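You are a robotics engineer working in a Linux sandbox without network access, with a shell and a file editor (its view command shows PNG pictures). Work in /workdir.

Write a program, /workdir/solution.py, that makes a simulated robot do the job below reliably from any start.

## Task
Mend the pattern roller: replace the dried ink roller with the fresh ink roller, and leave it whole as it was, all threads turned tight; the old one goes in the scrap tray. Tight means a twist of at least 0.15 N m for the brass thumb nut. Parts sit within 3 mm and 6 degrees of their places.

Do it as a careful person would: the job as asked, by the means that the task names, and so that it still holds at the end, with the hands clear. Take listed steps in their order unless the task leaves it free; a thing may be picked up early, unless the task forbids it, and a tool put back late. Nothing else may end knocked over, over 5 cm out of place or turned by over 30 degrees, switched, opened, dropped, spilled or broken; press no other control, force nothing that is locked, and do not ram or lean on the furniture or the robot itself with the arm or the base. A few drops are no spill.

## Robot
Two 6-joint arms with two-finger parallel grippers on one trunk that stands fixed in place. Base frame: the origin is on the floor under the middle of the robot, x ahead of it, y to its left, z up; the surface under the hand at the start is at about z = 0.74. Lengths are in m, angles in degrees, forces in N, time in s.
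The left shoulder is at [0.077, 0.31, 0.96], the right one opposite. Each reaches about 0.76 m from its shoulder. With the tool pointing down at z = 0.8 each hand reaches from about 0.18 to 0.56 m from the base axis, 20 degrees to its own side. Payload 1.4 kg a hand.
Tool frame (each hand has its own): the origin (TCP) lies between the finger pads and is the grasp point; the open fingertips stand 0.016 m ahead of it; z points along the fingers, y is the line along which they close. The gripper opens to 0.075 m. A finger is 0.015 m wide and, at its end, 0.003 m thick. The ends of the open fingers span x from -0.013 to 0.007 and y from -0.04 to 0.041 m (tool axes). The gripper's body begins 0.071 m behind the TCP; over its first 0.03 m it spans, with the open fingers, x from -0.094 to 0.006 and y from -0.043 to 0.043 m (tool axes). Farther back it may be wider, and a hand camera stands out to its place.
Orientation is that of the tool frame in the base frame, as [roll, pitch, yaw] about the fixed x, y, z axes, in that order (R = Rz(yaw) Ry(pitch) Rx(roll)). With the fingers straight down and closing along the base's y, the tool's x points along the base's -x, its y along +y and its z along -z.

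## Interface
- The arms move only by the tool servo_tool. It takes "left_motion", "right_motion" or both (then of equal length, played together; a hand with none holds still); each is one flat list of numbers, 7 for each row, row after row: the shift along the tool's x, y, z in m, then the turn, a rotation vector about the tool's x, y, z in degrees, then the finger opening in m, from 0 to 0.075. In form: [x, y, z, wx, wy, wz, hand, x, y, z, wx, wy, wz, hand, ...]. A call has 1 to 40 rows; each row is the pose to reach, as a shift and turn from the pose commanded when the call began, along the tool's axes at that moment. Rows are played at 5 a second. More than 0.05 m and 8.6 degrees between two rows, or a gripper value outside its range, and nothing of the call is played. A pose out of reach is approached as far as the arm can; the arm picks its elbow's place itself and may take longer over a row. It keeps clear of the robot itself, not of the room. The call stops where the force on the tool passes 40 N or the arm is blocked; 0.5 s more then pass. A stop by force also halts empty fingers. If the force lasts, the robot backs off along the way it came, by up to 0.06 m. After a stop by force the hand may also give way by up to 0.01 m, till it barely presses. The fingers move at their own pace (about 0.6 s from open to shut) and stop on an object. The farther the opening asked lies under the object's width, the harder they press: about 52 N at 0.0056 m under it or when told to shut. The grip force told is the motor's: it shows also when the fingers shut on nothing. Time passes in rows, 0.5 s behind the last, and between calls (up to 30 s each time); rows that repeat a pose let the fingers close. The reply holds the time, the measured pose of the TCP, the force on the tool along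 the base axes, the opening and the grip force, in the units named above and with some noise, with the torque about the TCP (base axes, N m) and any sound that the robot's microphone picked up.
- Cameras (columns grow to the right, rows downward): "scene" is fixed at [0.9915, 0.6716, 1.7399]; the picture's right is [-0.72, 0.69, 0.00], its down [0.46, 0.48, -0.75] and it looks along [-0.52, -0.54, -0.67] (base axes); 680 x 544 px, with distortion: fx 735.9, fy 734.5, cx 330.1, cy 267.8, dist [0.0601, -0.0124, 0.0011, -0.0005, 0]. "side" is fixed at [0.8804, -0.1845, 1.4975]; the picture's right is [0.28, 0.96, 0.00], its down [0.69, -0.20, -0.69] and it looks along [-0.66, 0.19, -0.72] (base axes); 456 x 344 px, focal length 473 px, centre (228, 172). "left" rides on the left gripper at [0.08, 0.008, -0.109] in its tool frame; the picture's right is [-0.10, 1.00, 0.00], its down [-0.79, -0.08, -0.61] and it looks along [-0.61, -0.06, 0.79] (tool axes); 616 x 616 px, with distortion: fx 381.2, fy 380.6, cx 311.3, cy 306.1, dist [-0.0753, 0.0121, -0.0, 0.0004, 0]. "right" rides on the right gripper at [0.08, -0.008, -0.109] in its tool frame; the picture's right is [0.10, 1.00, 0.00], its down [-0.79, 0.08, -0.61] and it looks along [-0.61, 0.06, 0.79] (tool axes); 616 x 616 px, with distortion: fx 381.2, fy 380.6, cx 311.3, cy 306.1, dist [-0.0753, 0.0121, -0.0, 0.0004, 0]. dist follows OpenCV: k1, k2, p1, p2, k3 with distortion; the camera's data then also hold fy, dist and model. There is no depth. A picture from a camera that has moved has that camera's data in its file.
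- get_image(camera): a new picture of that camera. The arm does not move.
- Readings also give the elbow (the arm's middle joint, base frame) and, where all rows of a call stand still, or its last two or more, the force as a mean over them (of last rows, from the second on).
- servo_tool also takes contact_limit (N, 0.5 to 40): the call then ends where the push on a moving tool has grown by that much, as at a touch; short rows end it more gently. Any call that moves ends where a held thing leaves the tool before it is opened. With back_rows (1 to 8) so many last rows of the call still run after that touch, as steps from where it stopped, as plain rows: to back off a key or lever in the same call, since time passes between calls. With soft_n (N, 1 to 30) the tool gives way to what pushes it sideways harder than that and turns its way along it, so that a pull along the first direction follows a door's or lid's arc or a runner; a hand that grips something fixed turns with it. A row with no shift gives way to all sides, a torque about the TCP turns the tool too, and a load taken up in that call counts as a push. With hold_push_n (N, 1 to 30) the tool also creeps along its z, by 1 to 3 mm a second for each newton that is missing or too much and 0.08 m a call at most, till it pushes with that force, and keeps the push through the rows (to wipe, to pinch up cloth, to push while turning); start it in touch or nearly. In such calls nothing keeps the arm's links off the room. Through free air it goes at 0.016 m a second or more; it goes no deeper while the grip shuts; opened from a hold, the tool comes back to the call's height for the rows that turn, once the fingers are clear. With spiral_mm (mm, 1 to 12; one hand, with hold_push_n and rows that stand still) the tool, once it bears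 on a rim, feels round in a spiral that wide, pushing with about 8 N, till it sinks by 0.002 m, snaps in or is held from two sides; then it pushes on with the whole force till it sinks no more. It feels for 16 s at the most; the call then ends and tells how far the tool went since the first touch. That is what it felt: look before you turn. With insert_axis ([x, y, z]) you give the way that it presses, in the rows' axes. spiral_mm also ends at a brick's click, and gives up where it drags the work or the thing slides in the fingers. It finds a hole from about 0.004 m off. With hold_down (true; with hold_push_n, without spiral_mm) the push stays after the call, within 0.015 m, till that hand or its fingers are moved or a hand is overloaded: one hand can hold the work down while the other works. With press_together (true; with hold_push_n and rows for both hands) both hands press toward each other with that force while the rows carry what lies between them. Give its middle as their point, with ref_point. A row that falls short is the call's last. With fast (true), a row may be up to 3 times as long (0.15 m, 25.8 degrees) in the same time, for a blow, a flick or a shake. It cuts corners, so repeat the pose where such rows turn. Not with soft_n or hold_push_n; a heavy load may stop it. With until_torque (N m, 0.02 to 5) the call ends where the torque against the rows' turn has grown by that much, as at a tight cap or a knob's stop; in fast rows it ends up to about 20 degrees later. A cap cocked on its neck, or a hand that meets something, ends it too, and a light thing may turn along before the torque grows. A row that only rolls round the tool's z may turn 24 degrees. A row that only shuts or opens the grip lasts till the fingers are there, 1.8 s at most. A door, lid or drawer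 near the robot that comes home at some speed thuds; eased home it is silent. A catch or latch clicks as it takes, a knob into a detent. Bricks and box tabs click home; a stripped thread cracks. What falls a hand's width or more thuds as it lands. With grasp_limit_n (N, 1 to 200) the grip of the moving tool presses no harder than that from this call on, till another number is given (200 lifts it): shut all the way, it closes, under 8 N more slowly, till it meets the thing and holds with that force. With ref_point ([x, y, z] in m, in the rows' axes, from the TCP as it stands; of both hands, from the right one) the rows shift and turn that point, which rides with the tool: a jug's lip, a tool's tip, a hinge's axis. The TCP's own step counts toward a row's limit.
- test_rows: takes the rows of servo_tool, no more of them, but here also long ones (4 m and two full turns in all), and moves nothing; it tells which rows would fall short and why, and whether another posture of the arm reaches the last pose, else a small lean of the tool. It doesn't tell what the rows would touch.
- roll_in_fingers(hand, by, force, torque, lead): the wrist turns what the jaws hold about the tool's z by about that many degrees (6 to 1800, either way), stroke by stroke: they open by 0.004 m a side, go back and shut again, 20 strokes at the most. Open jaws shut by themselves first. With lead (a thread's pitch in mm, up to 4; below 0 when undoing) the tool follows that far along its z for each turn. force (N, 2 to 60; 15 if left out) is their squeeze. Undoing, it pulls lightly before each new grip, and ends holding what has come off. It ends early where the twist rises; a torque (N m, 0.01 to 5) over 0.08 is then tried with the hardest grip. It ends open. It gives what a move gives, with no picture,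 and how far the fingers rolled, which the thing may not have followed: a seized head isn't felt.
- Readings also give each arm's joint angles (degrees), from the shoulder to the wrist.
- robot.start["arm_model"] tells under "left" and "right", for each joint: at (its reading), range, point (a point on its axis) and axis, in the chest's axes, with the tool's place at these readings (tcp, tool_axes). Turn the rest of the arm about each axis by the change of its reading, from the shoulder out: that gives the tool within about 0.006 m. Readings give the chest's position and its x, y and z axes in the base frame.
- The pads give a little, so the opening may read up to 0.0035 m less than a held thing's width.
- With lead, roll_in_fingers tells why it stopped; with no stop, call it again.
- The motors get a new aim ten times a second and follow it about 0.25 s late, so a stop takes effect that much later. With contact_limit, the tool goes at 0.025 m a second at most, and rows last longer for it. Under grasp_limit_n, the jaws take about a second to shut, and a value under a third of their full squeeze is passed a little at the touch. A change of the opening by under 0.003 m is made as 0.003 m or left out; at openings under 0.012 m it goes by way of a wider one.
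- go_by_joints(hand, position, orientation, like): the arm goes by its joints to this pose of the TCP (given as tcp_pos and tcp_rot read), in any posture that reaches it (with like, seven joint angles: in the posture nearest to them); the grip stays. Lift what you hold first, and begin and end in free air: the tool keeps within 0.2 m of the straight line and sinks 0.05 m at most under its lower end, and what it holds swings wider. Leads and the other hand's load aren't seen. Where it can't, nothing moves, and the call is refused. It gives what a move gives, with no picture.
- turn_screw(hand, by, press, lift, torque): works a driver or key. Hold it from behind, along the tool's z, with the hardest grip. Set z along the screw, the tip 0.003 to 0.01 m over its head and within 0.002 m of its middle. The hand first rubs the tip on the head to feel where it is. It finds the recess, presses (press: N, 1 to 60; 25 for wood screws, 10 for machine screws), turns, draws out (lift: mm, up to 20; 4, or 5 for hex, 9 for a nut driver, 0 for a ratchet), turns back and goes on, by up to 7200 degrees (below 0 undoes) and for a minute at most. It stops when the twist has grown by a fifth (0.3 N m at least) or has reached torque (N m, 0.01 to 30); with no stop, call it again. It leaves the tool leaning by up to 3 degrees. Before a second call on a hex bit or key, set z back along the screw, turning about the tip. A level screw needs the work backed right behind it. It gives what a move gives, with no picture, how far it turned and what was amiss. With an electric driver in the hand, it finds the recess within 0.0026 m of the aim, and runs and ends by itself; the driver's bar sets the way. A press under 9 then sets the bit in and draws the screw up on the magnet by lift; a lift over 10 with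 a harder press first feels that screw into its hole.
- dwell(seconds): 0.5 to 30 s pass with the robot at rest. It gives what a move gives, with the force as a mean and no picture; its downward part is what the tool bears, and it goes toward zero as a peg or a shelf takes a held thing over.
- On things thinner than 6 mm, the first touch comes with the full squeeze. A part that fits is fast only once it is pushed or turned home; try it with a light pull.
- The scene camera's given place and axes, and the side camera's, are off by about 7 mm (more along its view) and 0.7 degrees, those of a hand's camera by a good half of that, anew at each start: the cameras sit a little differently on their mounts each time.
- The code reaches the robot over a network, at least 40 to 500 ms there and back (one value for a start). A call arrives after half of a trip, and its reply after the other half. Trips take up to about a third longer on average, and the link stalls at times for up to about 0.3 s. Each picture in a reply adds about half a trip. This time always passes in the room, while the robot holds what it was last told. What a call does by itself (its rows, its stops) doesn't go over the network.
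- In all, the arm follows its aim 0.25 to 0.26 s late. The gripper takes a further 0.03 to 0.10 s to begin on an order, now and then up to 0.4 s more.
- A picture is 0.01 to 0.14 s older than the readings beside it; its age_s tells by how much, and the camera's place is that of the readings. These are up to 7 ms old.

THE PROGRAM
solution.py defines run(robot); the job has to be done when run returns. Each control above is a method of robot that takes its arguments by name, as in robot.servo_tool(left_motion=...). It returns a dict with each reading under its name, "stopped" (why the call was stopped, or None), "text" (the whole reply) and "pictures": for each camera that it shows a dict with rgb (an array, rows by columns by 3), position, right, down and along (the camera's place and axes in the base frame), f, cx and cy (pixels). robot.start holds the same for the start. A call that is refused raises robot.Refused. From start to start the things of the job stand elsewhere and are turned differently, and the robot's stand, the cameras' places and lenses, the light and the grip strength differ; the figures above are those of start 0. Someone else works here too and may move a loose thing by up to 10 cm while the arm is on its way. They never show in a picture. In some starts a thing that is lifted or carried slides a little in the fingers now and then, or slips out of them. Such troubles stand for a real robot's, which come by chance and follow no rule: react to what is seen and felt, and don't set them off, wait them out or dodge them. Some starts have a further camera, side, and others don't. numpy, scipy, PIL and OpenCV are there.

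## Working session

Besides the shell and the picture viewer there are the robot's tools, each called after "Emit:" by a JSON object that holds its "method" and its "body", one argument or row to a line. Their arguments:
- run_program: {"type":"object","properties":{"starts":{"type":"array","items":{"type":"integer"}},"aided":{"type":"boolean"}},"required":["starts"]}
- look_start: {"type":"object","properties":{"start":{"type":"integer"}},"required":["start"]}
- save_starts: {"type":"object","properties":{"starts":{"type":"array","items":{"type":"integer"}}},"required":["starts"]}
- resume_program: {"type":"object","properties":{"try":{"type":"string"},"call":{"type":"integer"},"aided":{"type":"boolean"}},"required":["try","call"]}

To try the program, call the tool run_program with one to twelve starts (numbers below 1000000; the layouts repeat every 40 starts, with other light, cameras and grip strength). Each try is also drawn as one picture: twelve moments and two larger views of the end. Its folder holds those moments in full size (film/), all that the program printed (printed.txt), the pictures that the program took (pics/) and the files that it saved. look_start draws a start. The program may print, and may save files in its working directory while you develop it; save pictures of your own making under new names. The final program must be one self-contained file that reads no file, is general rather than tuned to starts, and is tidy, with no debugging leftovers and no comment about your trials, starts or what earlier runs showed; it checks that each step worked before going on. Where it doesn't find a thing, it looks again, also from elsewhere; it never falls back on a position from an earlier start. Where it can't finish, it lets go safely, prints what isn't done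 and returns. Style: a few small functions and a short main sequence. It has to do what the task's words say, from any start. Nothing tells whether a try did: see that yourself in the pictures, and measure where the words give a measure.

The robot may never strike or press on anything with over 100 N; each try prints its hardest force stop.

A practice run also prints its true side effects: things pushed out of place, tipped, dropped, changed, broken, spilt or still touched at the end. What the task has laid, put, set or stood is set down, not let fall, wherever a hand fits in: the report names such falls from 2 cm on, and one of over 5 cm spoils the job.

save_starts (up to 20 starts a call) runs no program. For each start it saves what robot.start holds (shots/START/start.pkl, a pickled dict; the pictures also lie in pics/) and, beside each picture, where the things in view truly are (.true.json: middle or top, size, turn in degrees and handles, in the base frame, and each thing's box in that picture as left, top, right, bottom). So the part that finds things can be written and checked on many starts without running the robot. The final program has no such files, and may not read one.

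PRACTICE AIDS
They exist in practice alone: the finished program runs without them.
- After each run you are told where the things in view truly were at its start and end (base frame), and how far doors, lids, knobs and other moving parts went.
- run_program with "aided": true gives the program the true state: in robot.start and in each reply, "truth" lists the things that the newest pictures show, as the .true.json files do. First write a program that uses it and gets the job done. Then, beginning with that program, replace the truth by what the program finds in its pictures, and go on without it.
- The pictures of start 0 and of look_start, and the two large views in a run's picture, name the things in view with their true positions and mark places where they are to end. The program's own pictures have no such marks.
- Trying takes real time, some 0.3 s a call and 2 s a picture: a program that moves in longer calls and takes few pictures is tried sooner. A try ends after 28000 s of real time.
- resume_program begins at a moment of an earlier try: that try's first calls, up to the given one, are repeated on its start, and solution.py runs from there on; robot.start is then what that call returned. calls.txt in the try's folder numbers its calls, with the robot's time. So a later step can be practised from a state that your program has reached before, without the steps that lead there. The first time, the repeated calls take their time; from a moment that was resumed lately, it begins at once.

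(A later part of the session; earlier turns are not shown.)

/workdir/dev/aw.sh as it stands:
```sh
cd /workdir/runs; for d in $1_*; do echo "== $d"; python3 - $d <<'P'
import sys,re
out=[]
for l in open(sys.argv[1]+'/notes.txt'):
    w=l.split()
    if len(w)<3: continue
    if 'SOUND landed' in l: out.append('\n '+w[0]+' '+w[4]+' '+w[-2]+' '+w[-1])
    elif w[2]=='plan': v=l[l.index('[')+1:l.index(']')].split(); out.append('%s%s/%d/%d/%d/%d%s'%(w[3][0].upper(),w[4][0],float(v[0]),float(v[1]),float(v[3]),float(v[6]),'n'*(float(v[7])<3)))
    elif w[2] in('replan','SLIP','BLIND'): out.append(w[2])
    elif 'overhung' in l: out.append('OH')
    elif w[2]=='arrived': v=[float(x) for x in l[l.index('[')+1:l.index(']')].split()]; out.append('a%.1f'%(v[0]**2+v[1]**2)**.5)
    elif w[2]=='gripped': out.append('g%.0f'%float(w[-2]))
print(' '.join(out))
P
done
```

```bash
sh /workdir/dev/aw.sh 033
```

```text
== 033_start0
Nr/-50/15/0/0 a0.1 g22 Nr/10/15/0/0 a0.5 g22 
 165 nut T(-35,-75,5 118/180) Nr/10/22/0/0 replan Nl/10/36/0/0 a2.2 g22 Nl/-140/-42/0/0 a0.5 g22 Nr/108/29/0/0 a0.7 g22 Nr/-10/15/0/0 a1.2 g9 OH SLIP BLIND BLIND BLIND BLIND BLIND BLIND BLIND BLIND BLIND BLIND BLIND BLIND BLIND BLIND BLIND BLIND BLIND BLIND BLIND BLIND BLIND BLIND BLIND
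== 033_start10
Nl/-10/15/0/0 a0.9 g23 Nr/-10/15/0/0 a0.4 g23 
 159 nut T(-47,-81,5 52/180) Nr/56/29/0/0 replan Nl/-50/15/0/0 a1.0 g22 Nl/-130/-42/0/0 a0.7 g23 Nl/-70/36/0/0 replan Nr/107/-28/0/0 Nr/108/29/0/0 a0.9 g22 Nr/7/15/0/0 a1.3 g23 Nr/10/15/0/0 a1.5 g23 
 308 nut T(-39,-41,5 -119/180) Nl/0/22/0/0 replan Nr/10/22/0/0 a0.4 g23 Nl/-130/-42/0/0 a0.6 g22 Nr/108/29/0/0 a0.2 g22 SLIP Nr/103/36/0/0 a1.2 g22 Pl/-90/15/-2/0 a1.6 g32 Pl/-90/15/-2/0 a0.5 g31 
 461 plate T(-46,5,3 -91/0) Pl/-90/15/-24/0n a0.9 g31 OH Pl/-90/15/-2/0 a0.8 g32 
 507 plate T(-42,-20,7 -84/15) Pr/90/15/-2/0 a0.6 g31 OH Pl/-90/15/-2/0 a1.1 g32 SLIP 
 556 plate T(-46,0,3 -87/0) Pl/-90/15/-24/0 a0.5 g31 Ol/-90/15/0/0 a0.2 g28 Ol/-30/15/0/0 a0.7 g28 BLIND
== 033_start14
Nl/-10/15/0/0 a1.4 g23 Nl/-10/15/0/0 BLIND a1.8 g23 
 172 nut T(-28,-5,5 122/0) Nl/0/36/0/0 BLIND a0.4 g23 OH Nl/-10/15/0/0 BLIND BLIND a0.7 g23 BLIND 
 231 nut T(44,-50,4 83/154) Nl/0/15/0/0 a0.7 g0 Nl/-2/15/0/0 replan Nl/-10/22/0/0 a0.7 g0 Nr/-3/29/0/0 BLIND a0.3 g23 BLIND SLIP Nr/10/22/0/0 a1.0 g10 Nl/-79/36/0/0 replan Nl/-78/29/0/0 replan Nl/-79/36/0/0 replan Nl/-78/29/0/0 replan Nl/-80/22/0/0 a0.9 g23 Pl/-90/15/-2/0 a1.5 g32 Pl/-90/15/-2/0 a0.4 g32 
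 424 plate T(-35,-15,9 -82/5) Pr/90/15/-2/0n a1.6 g32 OH Pr/90/29/-2/0 a0.2 g32 
 473 plate T(-32,-2,24 -93/24) Pr/90/15/-2/0 replan Pr/90/15/42/0 BLIND a1.2 g32 BLIND Pl/-90/15/-2/0 a0.3 g32 
 530 plate T(-36,6,14 -84/48) Pr/90/15/-24/18n replan Pr/90/15/-24/18n BLIND BLIND a2.8 g31 BLIND OH Ol/-90/15/0/0 a1.2 g28 Ol/-10/15/0/0 BLIND BLIND BLIND a0.6 g28 BLIND 
 623 old T(-38,-59,15 -73/90) Ol/16/36/0/0 BLIND BLIND BLIND a3.5 g28 BLIND
== 033_start3
Nl/-30/15/0/0 a0.6 g23 Nl/-10/15/0/0 a1.4 g23 
 163 nut T(-42,6,5 64/180) Nl/-6/22/0/0 replan Nr/10/22/0/0 a0.5 g23 Nl/-120/-42/0/0 a0.7 g23 Nr/107/22/0/0 a0.7 g23 Nl/10/15/0/0 Nl/-70/15/0/0 a0.8 g23 
 305 nut T(-43,-42,5 -91/180) Nl/-44/22/0/0 replan Nl/0/15/0/0 a1.3 g23 Nl/-120/-42/0/0 a0.8 g22 Nr/109/29/0/0 a0.5 g23 Pr/90/15/-2/0 a0.9 g32 Pl/-90/15/-2/0 a1.1 g32 
 453 plate T(-45,-11,3 -90/0) Pr/90/15/-2/0 a0.7 g31 OH Pl/-90/15/-2/0 a0.8 g32 
 501 plate T(-41,13,7 -84/15) Pr/90/15/-24/0n a0.5 g31 OH Pl/-90/15/-2/0 a0.2 g32 
 552 plate T(-40,-2,7 -86/12) Pl/-90/15/-24/0 a0.9 g31 OH Ol/-90/15/0/0 a0.3 g28 Ol/-50/15/0/0 a1.1 g28 
 625 old T(72,-16,9 45/90) Ol/-44/36/0/0 a4.2 g27
```

```bash
cd /workdir; ls; ls dev; wc -l dev/p_*.py; ls runs | tail -20
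```

```text
dev
pics
runs
shots
solution.py
start0
tab.py
v
aw.sh
ba.py
ba2.py
bak
bak2
bak3
bak4
bak5
bak6
base.py
common.py
devlib.py
e1.py
e10.py
e11.py
e12.py
e2.py
e3.py
e4.py
e5.py
e6.py
e7.py
e8.py
e9.py
ed.py
final.py
final_solution.py
fing.pkl
geo.py
kin.py
last.sh
load.py
mk.sh
model0.py
mont.py
o1
o2
old_geom.py
old_hand.py
old_model.py
old_track.py
p_bench.py
p_geom.py
p_hand.py
p_head.py
p_job.py
p_model.py
p_plan.py
p_track.py
par.sh
rec.py
reg.py
sum.py
t1.py
t10.py
t11.py
t12.py
t13.py
t14.py
t15.py
t16.py
t17.py
t18.py
t19.py
t2.py
t20.py
t21.py
t22.py
t23.py
t24.py
t25.py
t26.py
t3.py
t30.py
t31.py
t32.py
t33.py
t34.py
t35.py
t36.py
t37.py
t38.py
t4.py
t40.py
t41.py
t42.py
t43.py
t44.py
t45.py
t46.py
t47.py
t48.py
t49.py
t5.py
t50.py
t51.py
t52.py
t53.py
t54.py
t55.py
t56.py
t57.py
t58.py
t59.py
t6.py
t60.py
t61.py
t62.py
t63.py
t64.py
t65.py
t66.py
t7.py
t8.py
t9.py
views.pkl
vis0.py
vw.py
x1.py
x2.py
x_awk.py
x_drop.py
x_flip.py
x_un.py
x_wrist.py
  200 dev/p_bench.py
   89 dev/p_geom.py
  242 dev/p_hand.py
    7 dev/p_head.py
  554 dev/p_job.py
  110 dev/p_model.py
  185 dev/p_plan.py
  211 dev/p_track.py
 1598 total
030_start2021
030_start2024
030_start2028
030_start2031
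030_start2035
030_start2038
031_start0
031_start10
031_start14
031_start21
031_start3
031_start38
032_start0
032_start10
032_start14
032_start3
033_start0
033_start10
033_start14
033_start3
```

```bash
cd /workdir/dev; cat p_plan.py p_job.py
```

```text
# ---------------------------------------------------------------- choosing how to take and to put

LEANS = (15, 22, 29, 36)
YAWS = range(-150, 151, 20)
BARS = np.array([-90, -30, 10.7]) * MM
ON_SIDE, ANYHOW = 90, 120
WIDE, NARROW = 6 * MM, 2.5 * MM
Way = namedtuple("Way", "yaw lean depth along last_lean askew roll play", defaults=[0, WIDE])
Plan = namedtuple("Plan", "hand way put goal")


@lru_cache
def gripper_round(name, play=WIDE):
    return gripper(width_of(name), width_of(name, play))


def sag(way):
    """How much lower the plate's one long edge lies than its middle, where the hand is rolled against it."""
    return HALF["plate"][0] * np.sin(abs(way.roll) * DEG)


def grasp(name, place, way, relief):
    """The tool's pose round a thing, its tips `depth` under the middle or as low as there is room."""
    if name == "plate":
        place = place @ standing((0, way.along, 0), 0, way.roll)
        take = place @ tool(np.zeros(3), way.yaw, way.lean)
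    else:
        square = (bearing(place[:3, 2]) - way.yaw + 90) % 180 - 90
        yaw = way.yaw + square * (tilt_of(place) > 6 and way.askew < ANYHOW)
        take = tool(apply(standing(place[:3, 3], yaw), [way.along, 0, 0]), yaw, way.lean)
    depth = place[2, 3] - max(sag(way) - HALF[name][2], 0) - apply(take, TIP)[:, 2].min()
    lift = max(depth - way.depth, 1.2 * MM - relief.over(apply(take, gripper_round(name, way.play)), 1))
    return raised(take, lift), depth - lift


def cramped(ways, **changes):
    return [way._replace(askew=way.askew + 25, play=NARROW, **changes) for way in ways]


def ways_to_take(name, place):
    """Each way with the lean that then sets the thing upright, and the tilt that is left or how awkward it is.

    A round thing that can't be set upright in one go is left `ON_SIDE`; one that is hemmed in is taken `ANYHOW`.
    """
    if name == "plate":
        level = np.clip(np.arctan2(place[2, 0], place[2, 2]) / DEG, -28, 28)
        ways = [Way(yaw, lean, depth * MM, along * MM, lean, 2 * abs(roll) + 30 * (lean <= 0), roll)
                for yaw, lean, depth in product((-90, 90), (*LEANS, 0, -15), (5.5, 1.8))
                for along, roll in product((-2, -24, 22, -44, 42), {0, level, level - 10, level + 10})]
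        return ways + cramped(ways)
    axis, slope = bearing(place[:3, 2]), slope_of(place)
    if slope > 174 and on_top(place):
        return [Way(yaw, lean, 3.6 * MM, 0, lean + 85, ON_SIDE) for yaw in range(-150, 151, 10) for lean in (-42, -48)]
    ways = [Way(yaw, lean, (3.6 if name == "nut" else 5) * MM, 0, lean, 30 * (lean <= 0))
            for yaw, lean in product((*YAWS, 0), (*LEANS, 0, -15))]
    ways += cramped(ways, along=-4 * MM) + cramped(ways, along=2 * MM)
    if tilt_of(place) < 6:
        return ways
    ways = [way._replace(askew=way.askew + ANYHOW) for way in ways]
    for yaw, tilt in ((axis, slope), (axis % 360 - 180, -slope)):
        for lean in (-28, -15, 0, *LEANS):
            upright = lean + tilt if name == "nut" else (lean + tilt + 90) % 180 - 90
            last = np.clip(upright, -28, 36)
            topples = abs(upright - last) < (50 if name == "nut" else 34)
            ways.append(Way(yaw, lean, 7 * MM, 0, *((last, abs(upright - last)) if topples else (lean, ON_SIDE))))
    return ways


def ease(hand, shape, place, relief):
    """How much reach and room a hand of this shape has to spare at this pose; below 0 where it lacks one."""
    room = relief.room(apply(place, shape))
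    spare = hand.spare(raised(place, 15 * MM)) - 2.5 if room else -1
    return -1 if spare < 0 else min(spare, 10) + room


def carrying(name, hold, put, goal):
    """The tool's pose, turned about as `put`, that brings a held thing to its goal."""
    if name == "plate":
        return goal @ inv(hold)
    axis = upended(name, put @ hold)[:3, 2]
    axes = turn(np.cross(axis, UP) * (axis[2] > 0.98)) @ put[:3, :3]
    place = pose(goal[:3, 3] - axes @ hold[:3, 3], axes)
    return raised(place, goal[2, 3] - HALF[name][2] - apply(place @ hold, SHAPES[name][0].points)[:, 2].min())


def takes_of(bench, name, place, ways, relief):
    """Those of the ways that a hand can go, each with its merit and the tool's pose."""
    for way in sorted(ways, key=lambda way: way.askew):
        take, depth = grasp(name, place, way, relief)
        for hand in bench.hands if depth > 1.5 * MM else ():
            merit = ease(hand, gripper_round(name, way.play), take, relief)
            if merit >= 0 and not bench.hidden(raised(take, 40 * MM) @ hand.mount, place[None, :3, 3]):
                merit += (2 * depth - abs(way.along) / 2) / MM - abs(way.lean - 15) / 4 - way.askew / 2
                yield merit, hand, way, take


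def dead_end(bench, name, place, relief):
    """Whether a thing lies on its side so that no hand could set it upright."""
    takes = takes_of(bench, name, place, [way for way in ways_to_take(name, place) if way.askew < ON_SIDE], relief)
    return tilt_of(place) > 45 and not any(hand.spare(tool(place[:3, 3], yaw, way.last_lean)) > 6
                                           for _, hand, way, take in takes if hand.spare(take) > 6 for yaw in YAWS)


def choose(bench, name, goals, tried):
    """The best plan for moving a thing to the first goal within reach, or None; plans like those tried count less."""
    place, relief, takes = bench.places()[name], Relief(bench.places(name)), []
    for merit, hand, way, take in islice(takes_of(bench, name, place, ways_to_take(name, place), relief), 200):
        alike = [old.way for old in tried if old.hand is hand and abs(old.way.yaw - way.yaw) < 30]
        merit -= sum(2.5 * (old.lean == way.lean) + 1.5 * (old.along == way.along) for old in alike)
        takes.append((merit, hand, way, take))
    for goal in goals:
        plans, known = [], {}
        for count, (merit, hand, way, take) in enumerate(sorted(takes, key=first, reverse=True)):
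            if plans and count >= 60:
                break
            hold, end = inv(take) @ place, raised(goal @ standing((0, 0, 0), 0, -way.roll), sag(way))
            for yaw in YAWS if name in ROUND else (way.yaw,):
                put = carrying(name, hold, tool(UP, yaw, way.last_lean), end)
                key = hand, yaw, way[1:], round(take[2, 3] / MM)
                if key not in known:
                    known[key] = ease(hand, gripper_round(name), put, relief)
                    if known[key] >= 0 and way.askew >= ON_SIDE and name != "old":
                        known[key] -= 99 * dead_end(bench, name, upended(name, put @ hold), relief)
                if known[key] >= 0:
                    score = merit + known[key] - 0.02 * abs(yaw_of(put) - yaw_of(take)) - 0.005 * abs(yaw)
                    plans.append((score, Plan(hand, way, put, end)))
        if plans:
            p=max(plans, key=first); note('plan',name,p[1].hand.side,np.array(p[1].way)*[1,1,1000,1000,1,1,1,1000],'put',yaw_of(p[1].put),tilt_of(p[1].put),show(goal),(round(float(p[0])),))  #D
            return max(plans, key=first)[1]
    return None


def resting_places(bench, name):
    """Free places on the board for a thing, the handiest first; the plate goes on its two bars.

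    A nut that lies upside down goes on top of the plate: only up there can the hand lean enough to turn it over.
    """
    taken, place = bench.places(name), bench.places()[name]
    if slope_of(place) > 174 and not on_top(place):
        return [bench.frame @ pose(np.array([0, WHEEL / 2, 47]) * MM)]
    grid = [np.array([x, y, HALF[name][2] / MM]) * MM for x in range(-140, -39, 10) for y in range(-230, 141, 10)]
    if name == "plate":
        spots = [BARS + np.array([x, y, 0]) * MM for x in (0, 8, -8) for y in (0, -10, 10)]
        spots += sorted(grid, key=lambda spot: norm(spot - BARS))
    else:
        towards = taken["tray"][:3, 3] / 2 if name == "old" else SEATS[name][:3, 3]
        spots = sorted(grid, key=lambda spot: norm(spot - towards))
        if "plate" in bench.mounted:
            taken["plate"] = pose(BARS)
    relief, margin = Relief(taken), 6 if name == "plate" else 20
    return [pose(spot) for spot in spots if relief.over(SHAPES[name][0].cloud + spot, margin) > -0.5 * MM][:16]


def choose_strokes(bench):
    """The hand, lean and range of yaws that turn the nut farthest at a stroke."""
    point, relief, options = bench.places()["nut"][:3, 3] + UP * 8 * MM, Relief(bench.places("nut")), []
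    for hand in bench.hands:
        for lean in LEANS:
            yaws = [yaw for yaw in range(-120, 121, 10) if hand.spare(tool(point, yaw, lean)) > 5
                    and relief.room(apply(tool(point, yaw, lean), BODY_CLOUD)) > 5]
            span = min(10 * len(yaws) - 10, 180)
            if span > 30:
                options.append((span - 2 * lean + len(yaws), (hand, lean, np.mean(yaws) + np.array([-span, span]) / 2)))
    if not options:
        raise Trouble("neither hand reaches the thumb nut")
    o=max(options, key=first)[1]; note('strokes',o[0].side,*o[1:])  #D
    return max(options, key=first)[1]


def choose_view(bench, point, hands):
    """A hand and its pose from which its camera looks down on this point from well above."""
    for lean, distance in ((0, 0.27), (15, 0.25), (30, 0.25), (-15, 0.3)):
        views = []
        for hand in hands:
            for yaw in range(-90, 91, 30):
                place = tool(point, yaw, lean)
                place[:3, 3] += point - apply(place @ hand.mount, np.array([0, -0.4, 0.92]) * distance)
                hidden = bench.hidden(place @ hand.mount, point + box(-25, 25, -25, 25, -9, 0))
                views.append((min(hand.spare(place), 12) - abs(yaw) / 30 - 10 * hidden, hand, place))
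        merit, hand, place = max(views, key=first)
        if merit > 4:
            return hand, place
    return None, None


# ---------------------------------------------------------------- moving about and looking

HEADROOM = 22 * MM  # Enough also for a load that slides down in the fingers on the way.
LOOKOUTS = np.array([[-6, 0, 0], [-6, -16, 0], [-6, 16, 0], [-18, -10, 0], [-18, 10, 0], [6, -10, 0], [6, 10, 0],
                     [-8, -32, 0], [-8, 28, 0]]) / 100


def travel(bench, hand, goal):
    """Takes the hand, and what it holds, to a pose, by way of its home if need be; the other hand makes room."""
    for other in bench.hands:
        if other is not hand and norm(gap(other.home, other.place)[:3]) > 0.04:
            cross(bench, other, other.home)
    if cross(bench, hand, goal):
        return True
    cross(bench, hand, hand.home)
    return cross(bench, hand, goal)


def cross(bench, hand, goal, splits=2):
    """Goes to a pose by the lowest way that clears the bench and stays in reach; False if the hand didn't get there."""
    relief, points = Relief(bench.places()), gripper(hand.opening, hand.grip)
    if hand.load:
        points = np.vstack([points, apply(hand.hold, SHAPES[hand.load][0].cloud)])
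    ends, shares, speed = (hand.place, goal), np.linspace(0, 1, 41), 0.1 if hand.load else 0.2
    flat = [raised(end, -apply(end, PINCH)[2]) for end in ends]
    level = HEADROOM - min(relief.over(apply(between(*flat, share), points), 10) for share in shares)
    lifts = [max(level - apply(end, PINCH)[2], 0) for end in ends]
    start, end = map(raised, ends, lifts)
    if splits and any(hand.spare(between(start, end, share)) < 1 for share in shares[4:-1:4]):
        middle = hand.midway(start, end)
        middle = raised(middle, max(HEADROOM - relief.over(apply(middle, points), 10), 0))
        note('   split',splits,show(middle),yaw_of(middle))  #D
        return cross(bench, hand, middle, splits - 1) and cross(bench, hand, goal, splits - 1)
    if lifts[0]:
        hand.go(start, speed=speed, rest=0)
    if lifts[1] and not hand.go(end, speed=speed, rest=2):
        return False
    return hand.go(goal, speed=0.06 if lifts[1] else speed, rest=4)


def meet(bench, hand):
    """Shows a hand the board and returns where its camera sees it."""
    for point in np.vstack([[-0.05, 0, 0], LOOKOUTS]):
        place = choose_view(bench, point, [hand])[1]
        if place is not None:
            travel(bench, hand, place)
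            board = find_board(hand.view(), 0) if hand.calibrate() else None
            if board is not None:
                return board
    raise Trouble(f"the {hand.side} hand's camera can't make out the pattern roller")


def begin(bench):
    """Finds the board, and how far each hand truly is from where its motors read."""
    found = (find_board(Picture(bench.robot.start["pictures"][name]), bench.work[2, 3]) for name in bench.cameras)
    board = next((place for place in found if place is not None), None)
    if board is None:
        board = bench.work @ meet(bench, bench.hands[1])
    bench.work = standing([*board[:2, 3], bench.work[2, 3]], bearing(board[:3, 0]))
    for hand in bench.hands:
        board = meet(bench, hand)
        hand.error, hand.checked = gap(inv(board) @ hand.place, hand.read), hand.read
        picture = bench.look(hand)
        for name in ("fresh", "tray"):
            if not bench.track(picture, name):
                bench.spot(picture, name)
    for name in ("fresh", "tray"):
        if name not in bench.loose:
            bench.spot(bench.overlook("scene"), name)
            seek(bench, name)


def check_frame(bench):
    """Looks at the frame from well above if the last look didn't make it out."""
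    for point in LOOKOUTS:
        if bench.sure:
            return
        hand, place = choose_view(bench, point / 2, bench.hands)
        if hand:
            travel(bench, hand, place)
            bench.look(hand)
    raise Trouble("the roller frame does not lie in its cleats")


def survey(bench):
    """Looks from afar at the things that were loose from the start, and from close by if one seems moved."""
    picture = bench.overlook("scene")
    for name in {"fresh", "tray"} & set(bench.loose):
        before = bench.loose[name]
        if bench.track(picture, name) or bench.spot(picture, name):
            if norm(gap(bench.loose[name], before)[:3]) < 20 * MM:
                bench.loose[name] = before
            else:
                seek(bench, name)


def clues(bench, name, last):
    """Where to look for a thing: where it was, where the fixed cameras show it, and all round."""
    yield last
    for camera in bench.cameras:
        if bench.spot(bench.overlook(camera), name):
            yield bench.loose.pop(name)[:3, 3]
    yield from LOOKOUTS


def seek(bench, name):
    """Forgets where a thing was and looks for it from above."""
    last = bench.places().get(name, pose(LOOKOUTS[0]))[:3, 3]
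    bench.loose.pop(name, None)
    bench.mounted.pop(name, None)
    for point in clues(bench, name, last):
        hand, place = choose_view(bench, point * [1, 1, 0], [hand for hand in bench.hands if hand.load] or bench.hands)
        if hand:
            travel(bench, hand, place)
            picture = bench.look(hand)
            if name in SEATS and on_frame(last) and bench.seated(picture, name) or bench.spot(picture, name):
< truncated lines 302-382 >
... bench.places()[name]
    hand.load, hand.hold = name, inv(hand.place) @ place
    note('hold',name,mmdeg(gap(place,pose(apply(hand.place,PINCH))))[:3])  #D
    bench.mounted.pop(name, None)
    bench.loose.pop(name, None)
    cloud = apply(place, SHAPES[name][0].cloud)
    overhung = place[2, 3] < 18 * MM and Relief(bench.places()).over(cloud, 2) < -15 * MM
    if overhung:
        note('SOUND overhung',name)  #D
        hand.steer(pose(np.array([8 * np.sign(place[0, 3]), 0, 1]) * MM) @ hand.aim, speed=0.02, contact_limit=8)
    if overhung or on_frame(place[:3, 3]):
        if not comes_free(bench, hand):
            return False
        hand.rise(ENTRY[name] + 6 * MM - (hand.place @ hand.hold)[2, 3], speed=0.025, rest=0)
    return True


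def release(hand, name):
    """Opens the fingers and lifts them clear; what they held is taken to lie where it is."""
    if hand.load:
        hand.bench.loose[name], hand.load = upended(name, hand.place @ hand.hold), None
    hand.anyhow = False
    hand.set_grip(width_of(name, 5 * MM))
    hand.rise(35 * MM, speed=0.05)


def carry(bench, plan, goal, height):
    """Brings the load over its goal and looks."""
    hand = plan.hand
    travel(bench, hand, raised(carrying(hand.load, hand.hold, plan.put, goal), height))
    return bench.look(hand)


def set_down(bench, name, plan):
    """Lowers the load onto its goal till it touches."""
    hand = plan.hand
    carry(bench, plan, plan.goal, 25 * MM)
    put = carrying(name, hand.hold, plan.put, plan.goal)
    hand.go(raised(put, 8 * MM), speed=0.03, rest=1, contact_limit=8)
    for push in (4, 6, 9):
        hand.go(raised(put, -6 * MM), speed=0.012, rest=2, contact_limit=push)
        note('down',show(hand.place@hand.hold),(hand.place - put)[2, 3]*1000,truth(bench,name))  #D
        if (hand.place - put)[2, 3] < 3 * MM:
            break
    return True


def tray_floor(bench):
    return pose(bench.loose["tray"][:3, 3] + UP * 5 * MM)


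def lay_in_tray(bench, name, plan):
    for _ in range(4):
        goal = tray_floor(bench)
        if not bench.track(carry(bench, plan, goal, 25 * MM), "tray"):
            seek(bench, "tray")
        elif norm(gap(tray_floor(bench), goal)[:3]) < 15 * MM:
            return set_down(bench, name, plan._replace(goal=tray_floor(bench)))
    return False


def true_seat(bench, picture, name):
    """A part's seat, moved to where the picture shows its post."""
    if name not in POSTS:
        return PLACES[name]
    post = Fit(picture, [([(POSTS[name], bench.frame)], bench.frame, spread(0.5, 0.5, 0, 0, 0, 0))], 0,
               placed(bench.places("frame")))
    note('post',post.match,post.seen,mmdeg(gap(post.motions[0]@bench.frame,bench.frame))[:2])  #D
    return inv(bench.frame) @ (post.motions[0] if post.match > 0.5 else HERE) @ bench.frame @ PLACES[name]


def lower(bench, hand, offsets):
    """Lowers the load while it makes headway, as the joints' friction may feel like a touch; True once it is home."""
    for count in range(4):
        before = offsets()[:, 2].max()
        hand.rise(-before - 6 * MM, speed=0.012, contact_limit=9 if count else 6)
        bench.look(hand)
        height = offsets()[:, 2].max()
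        note('lowered',offsets()[0]*1000,offsets()[1]*1000,*ft(hand),truth(bench,hand.load),truth(bench,'frame'))  #D
        if norm(offsets()[:, :2], axis=1).max() > 2.6 * MM:
            return False
        if height < 1.2 * MM or tilt_of(hand.place @ hand.hold) > 6 or count and before - height < 1 * MM:
            break
    return height < 2 * MM


def slide_on(bench, name, plan):
    """Lines the load up with its pins by the hand's camera and lowers it onto them; False if it won't go."""
    hand, lead = plan.hand, np.r_[SLANT * plan.put[:2, 0], ENTRY[name] + 3 * MM - PLACES[name][2, 3]]
    seat = true_seat(bench, carry(bench, plan, bench.frame @ PLACES[name], lead[2] + 11 * MM), name)
    holes = ENDS * (name == "plate") - UP * HALF[name][2]

    def miss():
        return gap(pose(lead) @ carrying(name, hand.hold, plan.put, bench.frame @ seat), hand.place)

    def offsets():
        return apply(hand.place @ hand.hold, holes) - apply(bench.frame @ seat, holes)

    aim, failures = shifted(hand.aim, miss()), 0
    for count in range(1, 21):
        step = gap(aim, hand.aim)
        if not bench.sure or failures == 4 or norm(step[:3]) > 40 * MM or norm(step[3:]) > 20 * DEG:
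            break
        hand.swoop(aim)
        bench.look(hand)
        note('  align',mmdeg(miss()),norm((offsets() - lead)[:, :2], axis=1)*1000,truth(bench,hand.load))  #D
        aim = shifted(aim, miss() * max(1 / count, 0.4))
        if bench.sure and norm((offsets() - lead)[:, :2], axis=1).max() < (0.6 + 0.05 * count) * MM:
            if lower(bench, hand, offsets):
                return True
            shift = np.clip(lead[:2] - offsets()[:, :2].mean(0) / 2, -0.9 * MM, 0.9 * MM) - lead[:2]
            lead[:2] += shift
            aim, failures = pose([*shift, 0]) @ aim, failures + 1
            hand.rise(lead[2] - offsets()[:, 2].min(), speed=0.02, rest=0)
    return False


def move(bench, name, plan, put):
    """Picks a thing, puts it and lets go; what won't go to its goal is put back."""
    origin = bench.places()[name]
    try:
        if pick(bench, name, plan):
            back = plan._replace(put=plan.hand.place, goal=origin)
            if not put(bench, name, plan):
                set_down(bench, name, back)
    except Slip:
        note('SLIP',name,truth(bench,name))  #D
        print(f"The {TITLES[name]} slipped out of the fingers.")
    release(plan.hand, name)
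    confirm(bench, plan.hand, name)


def deliver(bench, name, goals, put, done):
    """Takes a thing to one of its goals, by way of the board if need be, till it is seen to be there."""
    if name not in bench.places():
        seek(bench, name)
    tried = []
    for _ in range(24):
        if done():
            return
        if name == "nut" and bench.in_place(name) and not unscrew(bench):
            continue
        check_frame(bench)
        survey(bench)
        upright = slope_of(bench.places()[name]) < 6
        direct = choose(bench, name, goals(), tried) if upright or put is not slide_on else None
        plan = direct or choose(bench, name, resting_places(bench, name), tried)
        if plan is None:
            seek(bench, name)
            continue
        tried.append(plan)
        if approach(bench, name, plan):
            move(bench, name, plan, put if direct else set_down)
    if not done():
        raise Trouble(f"the {TITLES[name]} could not be brought to its place")


def set_aside(bench, name):
    deliver(bench, name, lambda: resting_places(bench, name), set_down,
            lambda: name in bench.loose and not on_frame(bench.loose[name][:3, 3]))


def scrap(bench, name):
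    def in_tray():
        if "tray" not in bench.loose:
            seek(bench, "tray")
        return (abs(apply(inv(bench.loose["tray"]), bench.places()[name][:3, 3])) < [30 * MM, 30 * MM, 14 * MM]).all()

    deliver(bench, name, lambda: [tray_floor(bench)], lay_in_tray, in_tray)


def mount(bench, name):
    deliver(bench, name, lambda: [bench.frame @ PLACES[name]], slide_on, lambda: bench.in_place(name))


# ---------------------------------------------------------------- the thumb nut

HARDEST = 200
TIGHT, AIMED = 0.15, 0.27


def nut_height(bench):
    """How far the nut stands above its seat, in mm and so in turns."""
    return (bench.places()["nut"] - SEATS["nut"])[2, 3] / MM


class Winder:
    """The hand that turns the nut, in strokes between two yaws; its error is measured along the stroke."""

    def __init__(self, bench):
        self.bench, self.errors = bench, {}
        self.hand, self.lean, (self.low, self.high) = choose_strokes(bench)

    def place(self, yaw, height=0.0):
        middle = self.bench.places()["nut"][:3, 3]
        place = tool(middle, yaw, self.lean)
        return raised(place, height + middle[2] - 2.8 * MM - apply(place, FINGER)[:, 2].min())

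    def error(self, yaw):
        yaws, errors = zip(*sorted(self.errors.items()))
        return np.array([np.interp(yaw, yaws, values) for values in np.transpose(errors)])

    def look(self, yaw):
        self.bench.look(self.hand)
        self.errors[yaw] = self.hand.error

    def swing(self, end, height=0.0, rest=0, **options):
        """Turns the hand about the nut."""
        hand, start = self.hand, yaw_of(shifted(self.hand.aim, self.hand.error))
        yaws = np.linspace(start, end, 2 + int(abs(end - start) // (20 if options.get("fast") else 7.5)))
        free = hand.play([shifted(self.place(yaw, height), -self.error(yaw)) for yaw in [*yaws[1:], *[end] * rest]],
                         **options)
        hand.error = self.error(yaw_of(hand.place))
        return free

    def reach(self, *yaws):
        """Comes down over the nut with open fingers, and turns through these yaws, looking at each."""
        self.hand.grip = width_of("nut", 9 * MM)
        if not travel(self.bench, self.hand, self.place(yaws[0], 30 * MM)):
            raise Trouble("the hand can't get over the thumb nut")
        self.look(yaws[0])
        self.hand.go(self.place(yaws[0], 10 * MM), speed=0.04)
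        for yaw in yaws:
            self.swing(yaw, 10 * MM, rest=2)
            self.look(yaw)

    def grip(self, yaw, squeeze):
        self.hand.go(self.place(yaw), speed=0.025, rest=2)
        self.hand.settle(self.place(yaw), 1.8 * MM, 2)
        self.hand.set_grip(0, squeeze)
        return self.hand.holds("nut")

    def swing_back(self, yaw):
        self.swing(yaw, 1.5 * MM, rest=3, fast=True)
        self.look(yaw)

    def leave(self):
        """Lifts the open fingers and looks; True if the nut is on its stud."""
        self.hand.rise(25 * MM, speed=0.05)
        confirm(self.bench, self.hand, "nut")
        return "nut" in self.bench.mounted

    def wind(self, turns):
        """Turns the nut in strokes, up or, till it bears, down; True if it is then still on its stud."""
        bench, hand = self.bench, self.hand
        strokes = int(np.ceil(abs(turns) * 360 / (self.high - self.low)))
        start = self.low if turns > 0 else self.high
        end = start + turns * 360 / strokes
        self.reach(*np.linspace(end, start, 4))
        note('errors',*[mmdeg(e).round(1) for y,e in sorted(self.errors.items())])  #D
        for count in range(strokes):
            if count:
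                self.swing_back(start)
            held = self.grip(start, HARDEST if turns > 0 else 25)
            before = ft(hand)  #D
            # On the way up the hand bears down, or it would lift the nut off the stud once the thread ends.
            manner = {"height": -min(nut_height(bench), 4.5) * MM} if turns > 0 else {"until_torque": TIGHT}
            free = held and self.swing(end, **manner)
            height = nut_height(bench) + (yaw_of(hand.place) - start) / 360
            note('stroke',yaw_of(hand.place),*before,'->',*ft(hand),height,truth(bench,'nut'))  #D
            bench.mounted["nut"] = raised(SEATS["nut"], np.clip(height * MM, 0, THREAD))
            done = not hand.holds("nut") or turns < 0 and not free and height < 1.5
            hand.set_grip(width_of("nut", 9 * MM))
            if done:
                break
        return self.leave()

    def twists(self, span, height=0.0):
        """Turns clockwise in small steps and gives the torque after each."""
        for yaw in np.arange(self.high - 3, max(self.low, self.high - span), -3):
            self.swing(yaw, height, rest=2)
            note('  twist',float(yaw),yaw_of(self.hand.place),*ft(self.hand))  #D
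            yield self.hand.torque

    def tighten(self):
        """Turns the seated nut on with the hardest grip; returns the twist it bore, less the joints' friction."""
        self.reach(self.high)
        friction, best = max(np.mean(list(self.twists(21, 4 * MM))[1:]), 0), 0
        for _ in range(3):
            self.swing_back(self.high)
            readings = [0, 0]
            for torque in self.twists(120) if self.grip(self.high, HARDEST) else ():
                readings.append(torque - friction)
                best = max(best, np.mean(readings[-3:]))
                if best > AIMED:
                    break
            self.hand.set_grip(width_of("nut", 9 * MM))
            if best > AIMED:
                break
        note('tight',friction,best,nut_height(self.bench))  #D
        return best * self.leave()


def unscrew(bench):
    """Winds the nut off its thread; True if it is then seen to ride high on the stud."""
    return Winder(bench).wind(THREAD / MM + 0.6 - nut_height(bench)) and nut_height(bench) > 3.5


def fasten(bench):
    """Puts the nut on, winds it down and tightens it; it is put on anew if it doesn't take its thread."""
    for _ in range(5):
        mount(bench, "nut")
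        if nut_height(bench) < 2:  # Upside down it slides down the stud without taking the thread.
            bench.mounted["nut"] = SEATS["nut"] @ FLIP
            mount(bench, "nut")
        winder = Winder(bench)
        if not winder.wind(-nut_height(bench) - 1.5):
            continue
        if nut_height(bench) > 4:
            set_aside(bench, "nut")
            continue
        twist_borne = winder.tighten()
        print(f"The thumb nut bears a twist of {twist_borne:.2f} N m.")
        if twist_borne > 1.4 * TIGHT:
            return
    raise Trouble("the thumb nut is not tight")


# ---------------------------------------------------------------- the job

def inspect(bench):
    """A last look at the side plate and into the tray."""
    hand, place = choose_view(bench, np.array([0, -30 * MM, 0]), bench.hands)
    travel(bench, hand, place)
    if not bench.seated(bench.look(hand), "plate"):
        raise Trouble("the side plate does not sit in its place")
    seek(bench, "tray")
    if not bench.track(bench.look(min(bench.hands, key=lambda hand: norm(hand.place[:2, 3]))), "old"):
        seek(bench, "old")
    scrap(bench, "old")


def withdraw(bench):
    """Sets down whatever is still held and takes the hands away."""
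    for hand in bench.hands:
        with suppress(Slip):
            if hand.load:
                hand.rise(TABLE - (hand.place @ hand.hold)[2, 3], speed=0.02, contact_limit=5)
        if hand.load or hand.opening < 35 * MM:
            release(hand, hand.load or "plate")
        cross(bench, hand, hand.home)


def run(robot):
    bench = Bench(robot)
    try:
        begin(bench)
        set_aside(bench, "nut")
        set_aside(bench, "plate")
        scrap(bench, "old")
        mount(bench, "fresh")
        mount(bench, "plate")
        fasten(bench)
        inspect(bench)
        print("The pattern roller is mended and the dried roller lies in the scrap tray.")
    except Trouble as trouble:
        print(f"The job is not done: {trouble}.")
    withdraw(bench)
```

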